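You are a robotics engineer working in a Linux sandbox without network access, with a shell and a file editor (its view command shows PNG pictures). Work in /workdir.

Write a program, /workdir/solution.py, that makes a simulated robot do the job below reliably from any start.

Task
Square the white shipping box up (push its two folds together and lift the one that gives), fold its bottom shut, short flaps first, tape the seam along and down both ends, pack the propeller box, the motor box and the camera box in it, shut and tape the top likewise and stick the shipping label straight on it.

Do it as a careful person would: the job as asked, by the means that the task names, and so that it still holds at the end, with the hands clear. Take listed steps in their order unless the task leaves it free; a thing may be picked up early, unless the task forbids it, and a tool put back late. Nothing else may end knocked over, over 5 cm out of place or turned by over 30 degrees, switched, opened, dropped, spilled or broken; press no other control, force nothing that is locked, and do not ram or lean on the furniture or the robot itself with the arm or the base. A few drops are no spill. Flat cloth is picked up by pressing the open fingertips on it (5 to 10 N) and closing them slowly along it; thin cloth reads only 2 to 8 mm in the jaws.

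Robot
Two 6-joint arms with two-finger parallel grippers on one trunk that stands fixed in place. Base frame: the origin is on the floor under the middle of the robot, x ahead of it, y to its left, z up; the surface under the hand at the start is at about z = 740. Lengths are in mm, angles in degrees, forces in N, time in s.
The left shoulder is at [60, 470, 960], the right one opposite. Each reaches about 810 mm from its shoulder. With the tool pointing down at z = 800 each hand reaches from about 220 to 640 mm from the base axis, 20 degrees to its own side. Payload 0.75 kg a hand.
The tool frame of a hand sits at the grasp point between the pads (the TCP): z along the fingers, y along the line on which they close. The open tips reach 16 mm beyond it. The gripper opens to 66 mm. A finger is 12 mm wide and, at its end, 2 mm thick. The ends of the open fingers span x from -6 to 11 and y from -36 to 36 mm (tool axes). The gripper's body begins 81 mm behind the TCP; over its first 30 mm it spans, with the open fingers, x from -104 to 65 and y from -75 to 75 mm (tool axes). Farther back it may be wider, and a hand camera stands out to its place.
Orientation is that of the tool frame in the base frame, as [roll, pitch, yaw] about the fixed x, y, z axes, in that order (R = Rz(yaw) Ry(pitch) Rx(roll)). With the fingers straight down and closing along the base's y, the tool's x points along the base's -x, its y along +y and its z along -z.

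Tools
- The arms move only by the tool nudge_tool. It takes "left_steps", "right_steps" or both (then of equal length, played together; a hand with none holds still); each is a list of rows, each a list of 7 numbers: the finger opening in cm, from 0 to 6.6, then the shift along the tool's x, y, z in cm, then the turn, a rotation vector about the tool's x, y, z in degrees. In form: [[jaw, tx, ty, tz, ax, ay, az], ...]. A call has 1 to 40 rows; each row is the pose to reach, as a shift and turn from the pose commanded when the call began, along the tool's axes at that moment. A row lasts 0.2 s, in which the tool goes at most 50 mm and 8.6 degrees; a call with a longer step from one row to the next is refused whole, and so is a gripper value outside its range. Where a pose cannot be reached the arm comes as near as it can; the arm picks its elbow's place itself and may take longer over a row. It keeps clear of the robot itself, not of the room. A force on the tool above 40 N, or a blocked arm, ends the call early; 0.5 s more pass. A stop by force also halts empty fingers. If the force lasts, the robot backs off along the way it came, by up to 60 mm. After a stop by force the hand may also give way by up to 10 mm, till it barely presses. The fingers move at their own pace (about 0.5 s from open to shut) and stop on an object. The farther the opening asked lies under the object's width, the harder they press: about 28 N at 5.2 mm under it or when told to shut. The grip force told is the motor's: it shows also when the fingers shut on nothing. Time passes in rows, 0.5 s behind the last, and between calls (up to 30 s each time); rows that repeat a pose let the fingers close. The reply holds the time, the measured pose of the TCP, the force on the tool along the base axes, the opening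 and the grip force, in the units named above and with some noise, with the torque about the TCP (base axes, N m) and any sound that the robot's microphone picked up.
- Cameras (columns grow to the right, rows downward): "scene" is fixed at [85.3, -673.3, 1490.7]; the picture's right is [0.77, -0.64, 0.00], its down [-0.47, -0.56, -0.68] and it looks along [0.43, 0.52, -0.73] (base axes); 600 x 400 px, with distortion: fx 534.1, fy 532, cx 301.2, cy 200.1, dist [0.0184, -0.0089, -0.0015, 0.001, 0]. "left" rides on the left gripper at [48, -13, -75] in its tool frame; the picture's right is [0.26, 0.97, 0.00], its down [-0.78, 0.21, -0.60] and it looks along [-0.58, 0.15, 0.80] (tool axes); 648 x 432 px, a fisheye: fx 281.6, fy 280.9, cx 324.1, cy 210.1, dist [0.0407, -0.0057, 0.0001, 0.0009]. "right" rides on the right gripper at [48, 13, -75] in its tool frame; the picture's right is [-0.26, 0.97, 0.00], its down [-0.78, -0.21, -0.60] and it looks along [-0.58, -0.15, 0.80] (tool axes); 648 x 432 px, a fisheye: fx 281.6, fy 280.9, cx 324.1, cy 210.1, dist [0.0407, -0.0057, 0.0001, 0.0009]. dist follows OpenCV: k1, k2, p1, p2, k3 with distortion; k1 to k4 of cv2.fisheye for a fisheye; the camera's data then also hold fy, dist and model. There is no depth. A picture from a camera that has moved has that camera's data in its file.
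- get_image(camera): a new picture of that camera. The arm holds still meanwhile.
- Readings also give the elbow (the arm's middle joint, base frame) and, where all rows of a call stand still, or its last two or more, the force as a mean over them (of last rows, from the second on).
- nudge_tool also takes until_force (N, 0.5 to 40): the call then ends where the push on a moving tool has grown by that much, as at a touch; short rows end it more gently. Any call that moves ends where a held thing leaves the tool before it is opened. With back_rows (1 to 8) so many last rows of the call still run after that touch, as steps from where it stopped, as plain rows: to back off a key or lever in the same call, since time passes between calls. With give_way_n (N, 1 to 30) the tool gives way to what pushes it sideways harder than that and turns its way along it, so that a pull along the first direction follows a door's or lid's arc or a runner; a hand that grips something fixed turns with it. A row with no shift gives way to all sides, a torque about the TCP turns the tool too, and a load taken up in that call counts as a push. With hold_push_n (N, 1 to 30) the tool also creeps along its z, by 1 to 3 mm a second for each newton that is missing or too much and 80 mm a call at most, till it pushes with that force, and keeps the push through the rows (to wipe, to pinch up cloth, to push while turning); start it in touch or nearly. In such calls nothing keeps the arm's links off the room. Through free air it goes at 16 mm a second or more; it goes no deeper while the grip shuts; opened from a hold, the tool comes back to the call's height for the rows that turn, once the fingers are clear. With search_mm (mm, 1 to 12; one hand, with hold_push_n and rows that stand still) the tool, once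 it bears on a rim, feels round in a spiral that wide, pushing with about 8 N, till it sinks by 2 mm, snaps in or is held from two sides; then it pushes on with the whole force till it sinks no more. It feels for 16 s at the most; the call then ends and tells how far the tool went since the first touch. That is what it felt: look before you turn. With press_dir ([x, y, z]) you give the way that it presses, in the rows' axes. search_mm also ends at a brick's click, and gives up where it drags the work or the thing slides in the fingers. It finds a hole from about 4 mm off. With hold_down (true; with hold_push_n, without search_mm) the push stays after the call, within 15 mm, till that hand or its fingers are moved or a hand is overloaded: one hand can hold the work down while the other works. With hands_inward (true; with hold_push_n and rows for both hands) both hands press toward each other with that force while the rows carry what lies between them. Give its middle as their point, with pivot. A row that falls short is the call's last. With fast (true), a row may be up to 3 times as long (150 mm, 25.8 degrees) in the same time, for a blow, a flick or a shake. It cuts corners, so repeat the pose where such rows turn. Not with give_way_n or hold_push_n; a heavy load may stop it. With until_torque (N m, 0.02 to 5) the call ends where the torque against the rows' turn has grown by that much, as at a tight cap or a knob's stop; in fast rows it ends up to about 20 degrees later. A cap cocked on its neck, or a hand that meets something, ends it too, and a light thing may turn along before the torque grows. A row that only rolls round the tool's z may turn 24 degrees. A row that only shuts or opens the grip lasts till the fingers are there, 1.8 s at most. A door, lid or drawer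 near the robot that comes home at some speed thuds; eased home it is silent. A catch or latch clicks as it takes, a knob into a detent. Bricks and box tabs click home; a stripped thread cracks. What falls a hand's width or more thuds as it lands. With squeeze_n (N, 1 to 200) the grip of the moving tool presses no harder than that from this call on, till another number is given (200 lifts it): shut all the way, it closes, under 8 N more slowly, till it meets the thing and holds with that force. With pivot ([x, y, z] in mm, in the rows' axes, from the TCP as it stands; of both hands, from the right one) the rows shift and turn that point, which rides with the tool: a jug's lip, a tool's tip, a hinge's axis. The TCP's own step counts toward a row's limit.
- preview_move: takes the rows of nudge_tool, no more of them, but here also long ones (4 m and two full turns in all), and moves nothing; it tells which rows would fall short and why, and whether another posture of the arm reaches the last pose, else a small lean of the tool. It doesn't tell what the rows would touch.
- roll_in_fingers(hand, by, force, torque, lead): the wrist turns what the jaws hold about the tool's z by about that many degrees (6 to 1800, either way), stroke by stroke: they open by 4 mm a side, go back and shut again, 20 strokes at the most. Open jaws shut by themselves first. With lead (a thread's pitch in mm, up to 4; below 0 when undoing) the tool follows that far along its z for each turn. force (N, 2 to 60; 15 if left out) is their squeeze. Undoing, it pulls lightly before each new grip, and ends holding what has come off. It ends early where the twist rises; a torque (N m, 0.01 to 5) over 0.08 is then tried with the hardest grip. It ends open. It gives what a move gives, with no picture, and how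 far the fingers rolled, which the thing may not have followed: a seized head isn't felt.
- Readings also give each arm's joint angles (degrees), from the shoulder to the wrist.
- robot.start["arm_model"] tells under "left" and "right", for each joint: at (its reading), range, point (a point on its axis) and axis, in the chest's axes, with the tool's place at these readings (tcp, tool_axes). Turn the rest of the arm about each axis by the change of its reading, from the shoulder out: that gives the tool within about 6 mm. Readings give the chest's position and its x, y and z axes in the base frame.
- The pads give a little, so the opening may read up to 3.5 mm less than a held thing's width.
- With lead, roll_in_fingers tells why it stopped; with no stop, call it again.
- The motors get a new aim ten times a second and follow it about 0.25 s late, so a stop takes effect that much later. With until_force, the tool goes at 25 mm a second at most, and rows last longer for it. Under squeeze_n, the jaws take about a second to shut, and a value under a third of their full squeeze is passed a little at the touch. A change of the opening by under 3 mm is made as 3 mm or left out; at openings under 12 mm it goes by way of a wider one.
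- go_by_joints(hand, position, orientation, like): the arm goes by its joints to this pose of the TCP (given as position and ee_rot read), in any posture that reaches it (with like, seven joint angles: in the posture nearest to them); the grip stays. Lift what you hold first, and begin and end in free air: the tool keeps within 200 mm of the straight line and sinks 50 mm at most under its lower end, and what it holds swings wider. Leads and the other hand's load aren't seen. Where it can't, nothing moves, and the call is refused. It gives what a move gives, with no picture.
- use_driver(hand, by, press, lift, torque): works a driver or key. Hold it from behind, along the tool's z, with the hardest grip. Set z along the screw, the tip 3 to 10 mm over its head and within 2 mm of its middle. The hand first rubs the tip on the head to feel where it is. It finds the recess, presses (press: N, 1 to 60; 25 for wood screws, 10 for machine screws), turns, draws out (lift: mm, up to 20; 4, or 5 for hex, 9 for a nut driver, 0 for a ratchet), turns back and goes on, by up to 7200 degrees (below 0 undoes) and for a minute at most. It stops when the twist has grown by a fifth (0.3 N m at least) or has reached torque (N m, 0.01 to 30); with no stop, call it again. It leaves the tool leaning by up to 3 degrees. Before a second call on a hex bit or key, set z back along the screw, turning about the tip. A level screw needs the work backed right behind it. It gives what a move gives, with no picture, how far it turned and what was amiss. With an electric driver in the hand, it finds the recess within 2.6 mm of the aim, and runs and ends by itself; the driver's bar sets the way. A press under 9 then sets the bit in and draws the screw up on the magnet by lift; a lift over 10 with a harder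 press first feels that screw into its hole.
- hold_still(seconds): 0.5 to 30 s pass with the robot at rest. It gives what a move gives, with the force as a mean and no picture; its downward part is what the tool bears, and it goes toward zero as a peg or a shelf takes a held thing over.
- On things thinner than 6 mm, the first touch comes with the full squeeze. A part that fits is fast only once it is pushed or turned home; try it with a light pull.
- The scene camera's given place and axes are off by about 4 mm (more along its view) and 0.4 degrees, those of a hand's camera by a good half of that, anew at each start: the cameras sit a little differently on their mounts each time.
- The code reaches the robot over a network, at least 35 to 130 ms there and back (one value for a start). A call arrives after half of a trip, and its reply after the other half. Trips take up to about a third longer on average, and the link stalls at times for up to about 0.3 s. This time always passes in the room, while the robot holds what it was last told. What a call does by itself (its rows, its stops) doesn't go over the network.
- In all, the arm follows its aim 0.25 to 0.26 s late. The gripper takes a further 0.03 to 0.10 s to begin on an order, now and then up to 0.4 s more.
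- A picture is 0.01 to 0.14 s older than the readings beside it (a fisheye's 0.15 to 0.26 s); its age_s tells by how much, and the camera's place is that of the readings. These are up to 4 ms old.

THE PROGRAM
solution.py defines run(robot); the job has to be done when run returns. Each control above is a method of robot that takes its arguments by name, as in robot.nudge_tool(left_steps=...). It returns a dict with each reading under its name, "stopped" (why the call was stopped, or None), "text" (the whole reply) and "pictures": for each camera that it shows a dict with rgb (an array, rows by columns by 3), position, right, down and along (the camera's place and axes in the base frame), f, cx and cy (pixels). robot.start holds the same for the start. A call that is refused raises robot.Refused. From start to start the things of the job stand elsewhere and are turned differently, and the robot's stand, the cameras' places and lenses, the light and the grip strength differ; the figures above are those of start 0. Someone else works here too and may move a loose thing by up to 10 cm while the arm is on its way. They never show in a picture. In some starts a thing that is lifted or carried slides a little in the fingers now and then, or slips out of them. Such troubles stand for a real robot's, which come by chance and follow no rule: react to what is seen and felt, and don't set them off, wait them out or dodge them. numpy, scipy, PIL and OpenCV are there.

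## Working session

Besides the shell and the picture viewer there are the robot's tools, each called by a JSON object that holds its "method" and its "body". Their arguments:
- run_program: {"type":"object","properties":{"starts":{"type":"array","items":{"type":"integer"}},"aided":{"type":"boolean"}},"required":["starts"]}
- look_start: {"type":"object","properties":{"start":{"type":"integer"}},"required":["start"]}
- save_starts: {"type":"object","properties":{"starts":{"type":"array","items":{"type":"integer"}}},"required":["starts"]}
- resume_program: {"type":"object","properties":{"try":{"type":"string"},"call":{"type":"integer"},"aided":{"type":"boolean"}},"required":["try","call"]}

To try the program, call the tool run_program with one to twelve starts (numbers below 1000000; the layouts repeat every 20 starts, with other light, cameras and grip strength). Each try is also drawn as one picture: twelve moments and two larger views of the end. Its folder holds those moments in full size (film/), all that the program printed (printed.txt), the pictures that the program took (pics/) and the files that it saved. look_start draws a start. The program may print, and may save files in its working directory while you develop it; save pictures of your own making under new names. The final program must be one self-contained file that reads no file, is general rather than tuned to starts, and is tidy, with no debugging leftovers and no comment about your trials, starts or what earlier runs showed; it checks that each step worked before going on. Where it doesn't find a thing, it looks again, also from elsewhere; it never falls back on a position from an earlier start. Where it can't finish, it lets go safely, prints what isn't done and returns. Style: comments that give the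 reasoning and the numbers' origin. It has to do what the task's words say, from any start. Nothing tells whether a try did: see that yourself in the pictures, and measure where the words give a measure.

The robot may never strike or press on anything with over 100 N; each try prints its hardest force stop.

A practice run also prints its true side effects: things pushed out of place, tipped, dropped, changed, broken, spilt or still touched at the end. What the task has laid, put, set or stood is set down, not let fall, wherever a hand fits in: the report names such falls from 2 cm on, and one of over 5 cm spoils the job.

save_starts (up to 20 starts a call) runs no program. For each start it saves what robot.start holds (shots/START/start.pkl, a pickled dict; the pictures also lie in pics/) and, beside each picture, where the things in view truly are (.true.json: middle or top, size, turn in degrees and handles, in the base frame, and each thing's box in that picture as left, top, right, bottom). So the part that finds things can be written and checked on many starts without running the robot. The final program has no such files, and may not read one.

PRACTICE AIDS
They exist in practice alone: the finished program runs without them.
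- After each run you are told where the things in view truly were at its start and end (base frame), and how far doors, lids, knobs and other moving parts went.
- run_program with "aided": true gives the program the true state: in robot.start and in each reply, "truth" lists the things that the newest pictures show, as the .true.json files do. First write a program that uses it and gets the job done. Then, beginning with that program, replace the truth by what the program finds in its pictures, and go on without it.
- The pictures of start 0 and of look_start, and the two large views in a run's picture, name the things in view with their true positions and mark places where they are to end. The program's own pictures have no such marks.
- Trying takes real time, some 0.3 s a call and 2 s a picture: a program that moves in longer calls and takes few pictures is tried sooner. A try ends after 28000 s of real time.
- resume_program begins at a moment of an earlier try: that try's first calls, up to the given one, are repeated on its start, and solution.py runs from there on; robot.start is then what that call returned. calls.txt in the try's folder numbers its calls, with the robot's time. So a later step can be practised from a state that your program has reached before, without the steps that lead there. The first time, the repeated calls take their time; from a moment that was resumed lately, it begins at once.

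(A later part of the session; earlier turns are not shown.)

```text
truly, parts that move: white shipping box left wall turns from 90 (shut) to 0 (open) degrees: 2 at the start, 2 to 2 on the way, 2 at the end; white shipping box left bottom flap turns from 90 (shut) to 0 (open) degrees: 0 at the start, 0 to 0 on the way, 0 at the end; white shipping box left top flap turns from 90 (shut) to 0 (open) degrees: 0 at the start, 0 to 0 on the way, 0 at the end; white shipping box front bottom flap turns from 90 (shut) to 0 (open) degrees: 0 at the start, 0 to 0 on the way, 0 at the end; white shipping box front top flap turns from 90 (shut) to 0 (open) degrees: 0 at the start, 0 to 0 on the way, 0 at the end; white shipping box back wall turns from 90 (shut) to 0 (open) degrees: 178 at the start, 178 to 178 on the way, 178 at the end; white shipping box back bottom flap turns from 90 (shut) to 0 (open) degrees: 0 at the start, 0 to 0 on the way, 0 at the end; white shipping box back top flap turns from 90 (shut) to 0 (open) degrees: 0 at the start, 0 to 0 on the way, 0 at the end

start 26: the program ran to its end; ended at 87 s after 49 calls; force stops 0; side effects: none; picture: runs/057_start26/film.png
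truly, at the start (base frame, mm): white shipping box middle [333.0, -180.0, 742.0], turned -90.0 degrees; propeller box middle [343.0, 55.0, 755.0], turned -88.0 degrees; white shipping box inside top [288.0, -180.0, 818.0], turned -90.0 degrees; motor box middle [505.0, -34.0, 760.0], turned -49.0 degrees; camera box middle [242.0, 68.0, 757.0], turned -156.0 degrees; shipping label middle [465.0, 85.0, 815.0], turned -90.0 degrees; white shipping box left wall middle [333.0, -145.0, 748.0], turned to 2.0 degrees (shut 90.0, open 0.0); white shipping box left top flap middle [418.0, -145.0, 748.0], turned to 0.0 degrees (shut 90.0, open 0.0); white shipping box front top flap middle [422.0, -180.0, 742.0], turned to 0.0 degrees (shut 90.0, open 0.0); white shipping box back wall middle [333.0, -330.0, 751.0], turned to 178.0 degrees (shut 90.0, open 0.0); white shipping box back top flap middle [422.0, -330.0, 751.0], turned to 0.0 degrees (shut 90.0, open 0.0); white shipping box left bottom flap middle [248.0, -145.0, 748.0], turned to 0.0 degrees (shut 90.0, open 0.0); white shipping box front bottom flap middle [244.0, -180.0, 742.0], turned to 0.0 degrees (shut 90.0, open 0.0); white shipping box back bottom flap middle [244.0, -330.0, 751.0], turned to 0.0 degrees (shut 90.0, open 0.0); white shipping box right wall middle [333.0, -365.0, 744.0], turned to 2.0 degrees (shut 90.0, open 0.0); white shipping box right top flap middle [418.0, -365.0, 744.0], turned to -0.0 degrees (shut 90.0, open 0.0)
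truly, at the end (base frame, mm): white shipping box middle [333.0, -180.0, 742.0], turned -90.0 degrees; propeller box middle [343.0, 55.0, 755.0], turned -88.0 degrees; white shipping box inside top [288.0, -180.0, 818.0], turned -90.0 degrees; motor box middle [505.0, -34.0, 760.0], turned -49.0 degrees; camera box middle [242.0, 68.0, 757.0], turned -156.0 degrees; shipping label middle [465.0, 85.0, 815.0], turned -90.0 degrees; blue tape gun middle [369.0, -566.0, 769.0], turned 10.0 degrees; green clip-in battery middle [330.0, 447.0, 754.0], turned -90.0 degrees; white shipping box right wall middle [333.0, -365.0, 744.0], turned to 2.0 degrees (shut 90.0, open 0.0); white shipping box right top flap middle [418.0, -365.0, 744.0], turned to -0.0 degrees (shut 90.0, open 0.0); white shipping box back wall middle [333.0, -330.0, 751.0], turned to 178.0 degrees (shut 90.0, open 0.0); white shipping box back top flap middle [422.0, -330.0, 751.0], turned to 0.0 degrees (shut 90.0, open 0.0); nose camera middle [232.0, 480.0, 750.0], turned -90.0 degrees; white shipping box right bottom flap middle [248.0, -365.0, 744.0], turned to -0.0 degrees (shut 90.0, open 0.0); white shipping box back bottom flap middle [244.0, -330.0, 751.0], turned to 0.0 degrees (shut 90.0, open 0.0); top plate middle [333.0, 540.0, 747.0], turned -90.0 degrees
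truly, parts that move: white shipping box left wall turns from 90 (shut) to 0 (open) degrees: 2 at the start, 2 to 2 on the way, 2 at the end; white shipping box left top flap turns from 90 (shut) to 0 (open) degrees: 0 at the start, 0 to 0 on the way, 0 at the end; white shipping box front top flap turns from 90 (shut) to 0 (open) degrees: 0 at the start, 0 to 0 on the way, 0 at the end; white shipping box back wall turns from 90 (shut) to 0 (open) degrees: 178 at the start, 178 to 178 on the way, 178 at the end; white shipping box back top flap turns from 90 (shut) to 0 (open) degrees: 0 at the start, 0 to 0 on the way, 0 at the end; white shipping box left bottom flap turns from 90 (shut) to 0 (open) degrees: 0 at the start, 0 to 0 on the way, 0 at the end; white shipping box front bottom flap turns from 90 (shut) to 0 (open) degrees: 0 at the start, 0 to 0 on the way, 0 at the end; white shipping box back bottom flap turns from 90 (shut) to 0 (open) degrees: 0 at the start, 0 to 0 on the way, 0 at the end

start 27: the program ran to its end; ended at 87 s after 49 calls; force stops 0; side effects: none; picture: runs/057_start27/film.png
truly, at the start (base frame, mm): white shipping box middle [454.0, -161.0, 742.0], turned -95.0 degrees; propeller box middle [427.0, 211.0, 755.0], turned 77.0 degrees; white shipping box inside top [410.0, -158.0, 818.0], turned -95.0 degrees; motor box middle [344.0, 76.0, 760.0], turned 71.0 degrees; camera box middle [475.0, 31.0, 757.0], turned 91.0 degrees; shipping label middle [573.0, 65.0, 815.0], turned -77.0 degrees; white shipping box back wall middle [442.0, -311.0, 751.0], turned to 178.0 degrees (shut 90.0, open 0.0); white shipping box back bottom flap middle [354.0, -304.0, 751.0], turned to 0.0 degrees (shut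 90.0, open 0.0); white shipping box front bottom flap middle [366.0, -154.0, 742.0], turned to 0.0 degrees (shut 90.0, open 0.0); white shipping box left wall middle [457.0, -126.0, 748.0], turned to 2.0 degrees (shut 90.0, open 0.0); white shipping box back top flap middle [531.0, -318.0, 751.0], turned to 0.0 degrees (shut 90.0, open 0.0); white shipping box left bottom flap middle [373.0, -120.0, 748.0], turned to 0.0 degrees (shut 90.0, open 0.0); white shipping box front top flap middle [543.0, -168.0, 742.0], turned to 0.0 degrees (shut 90.0, open 0.0); white shipping box left top flap middle [542.0, -133.0, 748.0], turned to 0.0 degrees (shut 90.0, open 0.0); label feeder middle [599.0, 71.0, 777.0], turned -77.0 degrees; leaflet middle [823.0, -180.0, 873.0], turned -101.0 degrees
truly, at the end (base frame, mm): white shipping box middle [454.0, -161.0, 742.0], turned -95.0 degrees; propeller box middle [427.0, 211.0, 755.0], turned 77.0 degrees; white shipping box inside top [410.0, -158.0, 818.0], turned -95.0 degrees; motor box middle [344.0, 76.0, 760.0], turned 71.0 degrees; camera box middle [475.0, 31.0, 757.0], turned 91.0 degrees; shipping label middle [573.0, 65.0, 815.0], turned -77.0 degrees; white shipping box right bottom flap middle [355.0, -339.0, 744.0], turned to -0.0 degrees (shut 90.0, open 0.0); white shipping box right wall middle [440.0, -346.0, 744.0], turned to 2.0 degrees (shut 90.0, open 0.0); white shipping box back bottom flap middle [354.0, -304.0, 751.0], turned to 0.0 degrees (shut 90.0, open 0.0); white shipping box back wall middle [442.0, -311.0, 751.0], turned to 178.0 degrees (shut 90.0, open 0.0); blue tape gun middle [554.0, -580.0, 769.0], turned -4.0 degrees; white shipping box back top flap middle [531.0, -318.0, 751.0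], turned to 0.0 degrees (shut 90.0, open 0.0)
truly, parts that move: white shipping box back wall turns from 90 (shut) to 0 (open) degrees: 178 at the start, 178 to 178 on the way, 178 at the end; white shipping box back bottom flap turns from 90 (shut) to 0 (open) degrees: 0 at the start, 0 to 0 on the way, 0 at the end; white shipping box front bottom flap turns from 90 (shut) to 0 (open) degrees: 0 at the start, 0 to 0 on the way, 0 at the end; white shipping box left wall turns from 90 (shut) to 0 (open) degrees: 2 at the start, 2 to 2 on the way, 2 at the end; white shipping box back top flap turns from 90 (shut) to 0 (open) degrees: 0 at the start, 0 to 0 on the way, 0 at the end; white shipping box left bottom flap turns from 90 (shut) to 0 (open) degrees: 0 at the start, 0 to 0 on the way, 0 at the end; white shipping box front top flap turns from 90 (shut) to 0 (open) degrees: 0 at the start, 0 to 0 on the way, 0 at the end; white shipping box left top flap turns from 90 (shut) to 0 (open) degrees: 0 at the start, 0 to 0 on the way, 0 at the end

start 28: the program ran to its end; ended at 86 s after 49 calls; force stops 0; side effects: none; picture: runs/057_start28/film.png
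truly, at the start (base frame, mm): propeller box middle [348.0, 80.0, 755.0], turned 86.0 degrees; white shipping box inside top [457.0, -102.0, 818.0], turned -122.0 degrees; motor box middle [265.0, -60.0, 760.0], turned -88.0 degrees; camera box middle [428.0, 229.0, 757.0], turned 127.0 degrees; shipping label middle [558.0, 184.0, 815.0], turned -55.0 degrees; white shipping box back bottom flap middle [340.0, -205.0, 751.0], turned to 0.0 degrees (shut 90.0, open 0.0); white shipping box back wall middle [415.0, -253.0, 751.0], turned to 178.0 degrees (shut 90.0, open 0.0); white shipping box front bottom flap middle [420.0, -79.0, 742.0], turned to 0.0 degrees (shut 90.0, open 0.0); white shipping box right bottom flap middle [324.0, -237.0, 744.0], turned to -0.0 degrees (shut 90.0, open 0.0); white shipping box left bottom flap middle [442.0, -51.0, 748.0], turned to 0.0 degrees (shut 90.0, open 0.0); white shipping box right wall middle [396.0, -283.0, 744.0], turned to 2.0 degrees (shut 90.0, open 0.0); white shipping box left wall middle [514.0, -97.0, 748.0], turned to 2.0 degrees (shut 90.0, open 0.0); white shipping box back top flap middle [490.0, -300.0, 751.0], turned to 0.0 degrees (shut 90.0, open 0.0); white shipping box front top flap middle [570.0, -174.0, 742.0], turned to 0.0 degrees (shut 90.0, open 0.0); white shipping box right top flap middle [468.0, -328.0, 744.0], turned to -0.0 degrees (shut 90.0, open 0.0); white shipping box left top flap middle [585.0, -142.0, 748.0], turned to 0.0 degrees (shut 90.0, open 0.0)
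truly, at the end (base frame, mm): white shipping box middle [495.0, -126.0, 742.0], turned -122.0 degrees; propeller box middle [348.0, 80.0, 755.0], turned 86.0 degrees; white shipping box inside top [457.0, -102.0, 818.0], turned -122.0 degrees; motor box middle [265.0, -60.0, 760.0], turned -88.0 degrees; shipping label middle [558.0, 184.0, 815.0], turned -55.0 degrees; blue tape gun middle [417.0, -511.0, 769.0], turned 21.0 degrees; white shipping box right top flap middle [468.0, -328.0, 744.0], turned to -0.0 degrees (shut 90.0, open 0.0); white shipping box right wall middle [396.0, -283.0, 744.0], turned to 2.0 degrees (shut 90.0, open 0.0); white shipping box back top flap middle [490.0, -300.0, 751.0], turned to 0.0 degrees (shut 90.0, open 0.0); green clip-in battery middle [380.0, 547.0, 754.0], turned -90.0 degrees; white shipping box back wall middle [415.0, -253.0, 751.0], turned to 178.0 degrees (shut 90.0, open 0.0); label feeder middle [580.0, 199.0, 777.0], turned -55.0 degrees; white shipping box right bottom flap middle [324.0, -237.0, 744.0], turned to -0.0 degrees (shut 90.0, open 0.0); nose camera middle [282.0, 580.0, 750.0], turned -90.0 degrees; white shipping box back bottom flap middle [340.0, -205.0, 751.0], turned to 0.0 degrees (shut 90.0, open 0.0)
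truly, parts that move: white shipping box back bottom flap turns from 90 (shut) to 0 (open) degrees: 0 at the start, 0 to 0 on the way, 0 at the end; white shipping box back wall turns from 90 (shut) to 0 (open) degrees: 178 at the start, 178 to 178 on the way, 178 at the end; white shipping box front bottom flap turns from 90 (shut) to 0 (open) degrees: 0 at the start, 0 to 0 on the way, 0 at the end; white shipping box right bottom flap turns from 90 (shut) to 0 (open) degrees: -0 at the start, -0 to -0 on the way, -0 at the end; white shipping box left bottom flap turns from 90 (shut) to 0 (open) degrees: 0 at the start, 0 to 0 on the way, 0 at the end; white shipping box right wall turns from 90 (shut) to 0 (open) degrees: 2 at the start, 2 to 2 on the way, 2 at the end; white shipping box left wall turns from 90 (shut) to 0 (open) degrees: 2 at the start, 2 to 2 on the way, 2 at the end; white shipping box back top flap turns from 90 (shut) to 0 (open) degrees: 0 at the start, 0 to 0 on the way, 0 at the end

start 29: the program ran to its end; ended at 87 s after 49 calls; force stops 0; side effects: none; picture: runs/057_start29/film.png
truly, at the start (base frame, mm): white shipping box middle [366.0, -142.0, 742.0], turned -84.0 degrees; propeller box middle [367.0, 82.0, 755.0], turned 20.0 degrees; white shipping box inside top [321.0, -147.0, 818.0], turned -84.0 degrees; motor box middle [561.0, 10.0, 760.0], turned -155.0 degrees; camera box middle [345.0, 231.0, 757.0], turned 178.0 degrees; shipping label middle [559.0, 162.0, 815.0], turned -102.0 degrees; white shipping box back wall middle [382.0, -291.0, 751.0], turned to 178.0 degrees (shut 90.0, open 0.0); white shipping box back top flap middle [470.0, -282.0, 751.0], turned to 0.0 degrees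 (shut 90.0, open 0.0); white shipping box back bottom flap middle [293.0, -301.0, 751.0], turned to 0.0 degrees (shut 90.0, open 0.0); white shipping box front top flap middle [454.0, -133.0, 742.0], turned to 0.0 degrees (shut 90.0, open 0.0); white shipping box left wall middle [362.0, -107.0, 748.0], turned to 2.0 degrees (shut 90.0, open 0.0); white shipping box left top flap middle [446.0, -98.0, 748.0], turned to 0.0 degrees (shut 90.0, open 0.0); white shipping box front bottom flap middle [277.0, -152.0, 742.0], turned to 0.0 degrees (shut 90.0, open 0.0); white shipping box left bottom flap middle [278.0, -116.0, 748.0], turned to 0.0 degrees (shut 90.0, open 0.0); label feeder middle [584.0, 156.0, 777.0], turned -102.0 degrees; blue tape gun middle [430.0, -511.0, 769.0], turned 12.0 degrees
truly, at the end (base frame, mm): white shipping box middle [366.0, -142.0, 742.0], turned -84.0 degrees; propeller box middle [367.0, 82.0, 755.0], turned 20.0 degrees; white shipping box inside top [321.0, -147.0, 818.0], turned -84.0 degrees; motor box middle [561.0, 10.0, 760.0], turned -155.0 degrees; camera box middle [345.0, 231.0, 757.0], turned 178.0 degrees; shipping label middle [559.0, 162.0, 815.0], turned -102.0 degrees; blue tape gun middle [430.0, -511.0, 769.0], turned 12.0 degrees; white shipping box right bottom flap middle [301.0, -335.0, 744.0], turned to -0.0 degrees (shut 90.0, open 0.0); green clip-in battery middle [380.0, 497.0, 754.0], turned -90.0 degrees; white shipping box back bottom flap middle [293.0, -301.0, 751.0], turned to 0.0 degrees (shut 90.0, open 0.0); white shipping box back wall middle [382.0, -291.0, 751.0], turned to 178.0 degrees (shut 90.0, open 0.0); nose camera middle [281.0, 530.0, 750.0], turned -90.0 degrees; white shipping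 box back top flap middle [470.0, -282.0, 751.0], turned to 0.0 degrees (shut 90.0, open 0.0); label feeder middle [584.0, 156.0, 777.0], turned -102.0 degrees; purple flight controller middle [280.0, 600.0, 745.0], turned -90.0 degrees; top plate middle [383.0, 590.0, 747.0], turned -90.0 degrees
truly, parts that move: white shipping box back wall turns from 90 (shut) to 0 (open) degrees: 178 at the start, 178 to 178 on the way, 178 at the end; white shipping box back top flap turns from 90 (shut) to 0 (open) degrees: 0 at the start, 0 to 0 on the way, 0 at the end; white shipping box back bottom flap turns from 90 (shut) to 0 (open) degrees: 0 at the start, 0 to 0 on the way, 0 at the end; white shipping box front top flap turns from 90 (shut) to 0 (open) degrees: 0 at the start, 0 to 0 on the way, 0 at the end; white shipping box left wall turns from 90 (shut) to 0 (open) degrees: 2 at the start, 2 to 2 on the way, 2 at the end; white shipping box left top flap turns from 90 (shut) to 0 (open) degrees: 0 at the start, 0 to 0 on the way, 0 at the end; white shipping box front bottom flap turns from 90 (shut) to 0 (open) degrees: 0 at the start, 0 to 0 on the way, 0 at the end; white shipping box left bottom flap turns from 90 (shut) to 0 (open) degrees: 0 at the start, 0 to 0 on the way, 0 at the end

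start 30: the program ran to its end; ended at 91 s after 49 calls; force stops 0; side effects: none; picture: runs/057_start30/film.png
truly, at the start (base frame, mm): white shipping box middle [383.0, -180.0, 742.0], turned -90.0 degrees; propeller box middle [393.0, 55.0, 755.0], turned -88.0 degrees; white shipping box inside top [338.0, -180.0, 818.0], turned -90.0 degrees; motor box middle [300.0, 5.0, 760.0], turned -86.0 degrees; camera box middle [284.0, 125.0, 757.0], turned -41.0 degrees; shipping label middle [515.0, 85.0, 815.0], turned -90.0 degrees; white shipping box back wall middle [383.0, -330.0, 751.0], turned to 178.0 degrees (shut 90.0, open 0.0); white shipping box back top flap middle [472.0, -330.0, 751.0], turned to 0.0 degrees (shut 90.0, open 0.0); white shipping box right wall middle [383.0, -365.0, 744.0], turned to 2.0 degrees (shut 90.0, open 0.0); white shipping box right top flap middle [468.0, -365.0, 744.0], turned to -0.0 degrees (shut 90.0, open 0.0); white shipping box back bottom flap middle [294.0, -330.0, 751.0], turned to 0.0 degrees (shut 90.0, open 0.0); white shipping box right bottom flap middle [298.0, -365.0, 744.0], turned to -0.0 degrees (shut 90.0, open 0.0); white shipping box front top flap middle [472.0, -180.0, 742.0], turned to 0.0 degrees (shut 90.0, open 0.0); white shipping box left wall middle [383.0, -145.0, 748.0], turned to 2.0 degrees (shut 90.0, open 0.0); white shipping box left top flap middle [468.0, -145.0, 748.0], turned to 0.0 degrees (shut 90.0, open 0.0); white shipping box front bottom flap middle [294.0, -180.0, 742.0], turned to 0.0 degrees (shut 90.0, open 0.0)
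truly, at the end (base frame, mm): white shipping box middle [383.0, -180.0, 742.0], turned -90.0 degrees; propeller box middle [393.0, 55.0, 755.0], turned -88.0 degrees; white shipping box inside top [338.0, -180.0, 818.0], turned -90.0 degrees; motor box middle [300.0, 5.0, 760.0], turned -86.0 degrees; camera box middle [284.0, 125.0, 757.0], turned -41.0 degrees; shipping label middle [515.0, 85.0, 815.0], turned -90.0 degrees; blue tape gun middle [419.0, -566.0, 769.0], turned 10.0 degrees; white shipping box right wall middle [383.0, -365.0, 744.0], turned to 2.0 degrees (shut 90.0, open 0.0); white shipping box right bottom flap middle [298.0, -365.0, 744.0], turned to -0.0 degrees (shut 90.0, open 0.0); green clip-in battery middle [380.0, 447.0, 754.0], turned -90.0 degrees; white shipping box back wall middle [383.0, -330.0, 751.0], turned to 178.0 degrees (shut 90.0, open 0.0); white shipping box back bottom flap middle [294.0, -330.0, 751.0], turned to 0.0 degrees (shut 90.0, open 0.0); white shipping box right top flap middle [468.0, -365.0, 744.0], turned to -0.0 degrees (shut 90.0, open 0.0); nose camera middle [281.0, 480.0, 750.0], turned -90.0 degrees; white shipping box back top flap middle [472.0, -330.0, 751.0], turned to 0.0 degrees (shut 90.0, open 0.0); purple flight controller middle [280.0, 550.0, 745.0], turned -90.0 degrees
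truly, parts that move: white shipping box back wall turns from 90 (shut) to 0 (open) degrees: 178 at the start, 178 to 178 on the way, 178 at the end; white shipping box back top flap turns from 90 (shut) to 0 (open) degrees: 0 at the start, 0 to 0 on the way, 0 at the end; white shipping box right wall turns from 90 (shut) to 0 (open) degrees: 2 at the start, 2 to 2 on the way, 2 at the end; white shipping box right top flap turns from 90 (shut) to 0 (open) degrees: -0 at the start, -0 to -0 on the way, -0 at the end; white shipping box back bottom flap turns from 90 (shut) to 0 (open) degrees: 0 at the start, 0 to 0 on the way, 0 at the end; white shipping box right bottom flap turns from 90 (shut) to 0 (open) degrees: -0 at the start, -0 to -0 on the way, -0 at the end; white shipping box front top flap turns from 90 (shut) to 0 (open) degrees: 0 at the start, 0 to 0 on the way, 0 at the end; white shipping box left wall turns from 90 (shut) to 0 (open) degrees: 2 at the start, 2 to 2 on the way, 2 at the end

start 31: the program ran to its end; ended at 87 s after 49 calls; force stops 0; side effects: none; picture: runs/057_start31/film.png
truly, at the start (base frame, mm): white shipping box middle [384.0, -74.0, 742.0], turned -92.0 degrees; propeller box middle [470.0, 111.0, 755.0], turned -1.0 degrees; white shipping box inside top [340.0, -72.0, 818.0], turned -92.0 degrees; motor box middle [461.0, 289.0, 760.0], turned -112.0 degrees; camera box middle [367.0, 239.0, 757.0], turned 75.0 degrees; shipping label middle [556.0, 244.0, 815.0], turned -102.0 degrees; white shipping box left wall middle [386.0, -38.0, 748.0], turned to 2.0 degrees (shut 90.0, open 0.0); white shipping box left bottom flap middle [301.0, -35.0, 748.0], turned to 0.0 degrees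 (shut 90.0, open 0.0); white shipping box front bottom flap middle [296.0, -70.0, 742.0], turned to 0.0 degrees (shut 90.0, open 0.0); white shipping box back wall middle [378.0, -223.0, 751.0], turned to 178.0 degrees (shut 90.0, open 0.0); white shipping box back bottom flap middle [289.0, -220.0, 751.0], turned to 0.0 degrees (shut 90.0, open 0.0); white shipping box left top flap middle [471.0, -42.0, 748.0], turned to 0.0 degrees (shut 90.0, open 0.0); white shipping box front top flap middle [473.0, -77.0, 742.0], turned to 0.0 degrees (shut 90.0, open 0.0); white shipping box right wall middle [377.0, -259.0, 744.0], turned to 2.0 degrees (shut 90.0, open 0.0); white shipping box back top flap middle [467.0, -227.0, 751.0], turned to 0.0 degrees (shut 90.0, open 0.0); label feeder middle [582.0, 239.0, 777.0], turned -102.0 degrees
truly, at the end (base frame, mm): white shipping box middle [384.0, -74.0, 742.0], turned -92.0 degrees; propeller box middle [470.0, 111.0, 755.0], turned -1.0 degrees; white shipping box inside top [340.0, -72.0, 818.0], turned -92.0 degrees; motor box middle [461.0, 289.0, 760.0], turned -112.0 degrees; camera box middle [367.0, 239.0, 757.0], turned 75.0 degrees; shipping label middle [556.0, 244.0, 815.0], turned -102.0 degrees; blue tape gun middle [551.0, -452.0, 769.0], turned 2.0 degrees; white shipping box right wall middle [377.0, -259.0, 744.0], turned to 2.0 degrees (shut 90.0, open 0.0); white shipping box right bottom flap middle [292.0, -255.0, 744.0], turned to -0.0 degrees (shut 90.0, open 0.0); label feeder middle [582.0, 239.0, 777.0], turned -102.0 degrees; white shipping box back wall middle [378.0, -223.0, 751.0], turned to 178.0 degrees (shut 90.0, open 0.0); green clip-in battery middle [430.0, 547.0, 754.0],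 turned -90.0 degrees; nose camera middle [332.0, 580.0, 750.0], turned -90.0 degrees; white shipping box back bottom flap middle [289.0, -220.0, 751.0], turned to 0.0 degrees (shut 90.0, open 0.0); white shipping box back top flap middle [467.0, -227.0, 751.0], turned to 0.0 degrees (shut 90.0, open 0.0); white shipping box left bottom flap middle [301.0, -35.0, 748.0], turned to 0.0 degrees (shut 90.0, open 0.0)
truly, parts that move: white shipping box left wall turns from 90 (shut) to 0 (open) degrees: 2 at the start, 2 to 2 on the way, 2 at the end; white shipping box left bottom flap turns from 90 (shut) to 0 (open) degrees: 0 at the start, 0 to 0 on the way, 0 at the end; white shipping box front bottom flap turns from 90 (shut) to 0 (open) degrees: 0 at the start, 0 to 0 on the way, 0 at the end; white shipping box back wall turns from 90 (shut) to 0 (open) degrees: 178 at the start, 178 to 178 on the way, 178 at the end; white shipping box back bottom flap turns from 90 (shut) to 0 (open) degrees: 0 at the start, 0 to 0 on the way, 0 at the end; white shipping box left top flap turns from 90 (shut) to 0 (open) degrees: 0 at the start, 0 to 0 on the way, 0 at the end; white shipping box front top flap turns from 90 (shut) to 0 (open) degrees: 0 at the start, 0 to 0 on the way, 0 at the end; white shipping box right wall turns from 90 (shut) to 0 (open) degrees: 2 at the start, 2 to 2 on the way, 2 at the end
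```

```bash
cd /workdir; ls; wc -l src/*.py tools/*
```

```text
__pycache__
b.sh
pics
runs
shots
solution.py
src
start0
tools
v
    31 src/acts0.py
    62 src/acts1.py
    48 src/acts2.py
   156 src/bot.py
     1 src/cal_known.py
    74 src/dev0.py
   100 src/dev1.py
   127 src/dev2.py
    21 src/e1.py
    15 src/e10.py
    20 src/e11.py
    34 src/e12.py
    23 src/e13.py
    11 src/e14.py
    16 src/e15.py
    17 src/e16.py
    23 src/e17.py
    13 src/e18.py
    24 src/e19.py
    18 src/e2.py
    29 src/e20.py
    24 src/e21.py
    11 src/e22.py
    11 src/e23.py
    13 src/e24.py
     9 src/e25.py
    30 src/e26.py
    21 src/e27.py
    16 src/e28.py
    18 src/e29.py
    23 src/e3.py
    18 src/e30.py
     7 src/e31.py
     5 src/e32.py
    13 src/e33.py
    15 src/e34.py
     9 src/e35.py
     9 src/e36.py
    30 src/e37.py
    20 src/e38.py
    19 src/e39.py
    21 src/e4.py
    13 src/e40.py
    21 src/e41.py
    42 src/e5.py
    15 src/e6.py
    10 src/e7.py
    17 src/e8.py
    15 src/e9.py
   162 src/geo.py
     6 src/gun0.py
   130 src/plan.py
    10 src/tapex.py
    26 tools/an1.py
    76 tools/an2.py
    48 tools/an3.py
    14 tools/an4.py
    16 tools/an5.py
    20 tools/an6.py
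    12 tools/an7.py
    32 tools/an8.py
     9 tools/an9.py
    22 tools/common.py
     7 tools/crop.sh
    63 tools/design.py
    32 tools/dry.py
    34 tools/flip.py
    34 tools/flip2.py
    36 tools/flip3.py
    19 tools/fr1.py
    28 tools/fr2.py
    22 tools/fr3.py
     9 tools/fr4.py
     7 tools/gunlog.py
     6 tools/last.sh
    31 tools/maps.py
    16 tools/mont.py
    19 tools/plot.py
     3 tools/pr.sh
    12 tools/reach.py
    11 tools/tab.py
  2310 total
```

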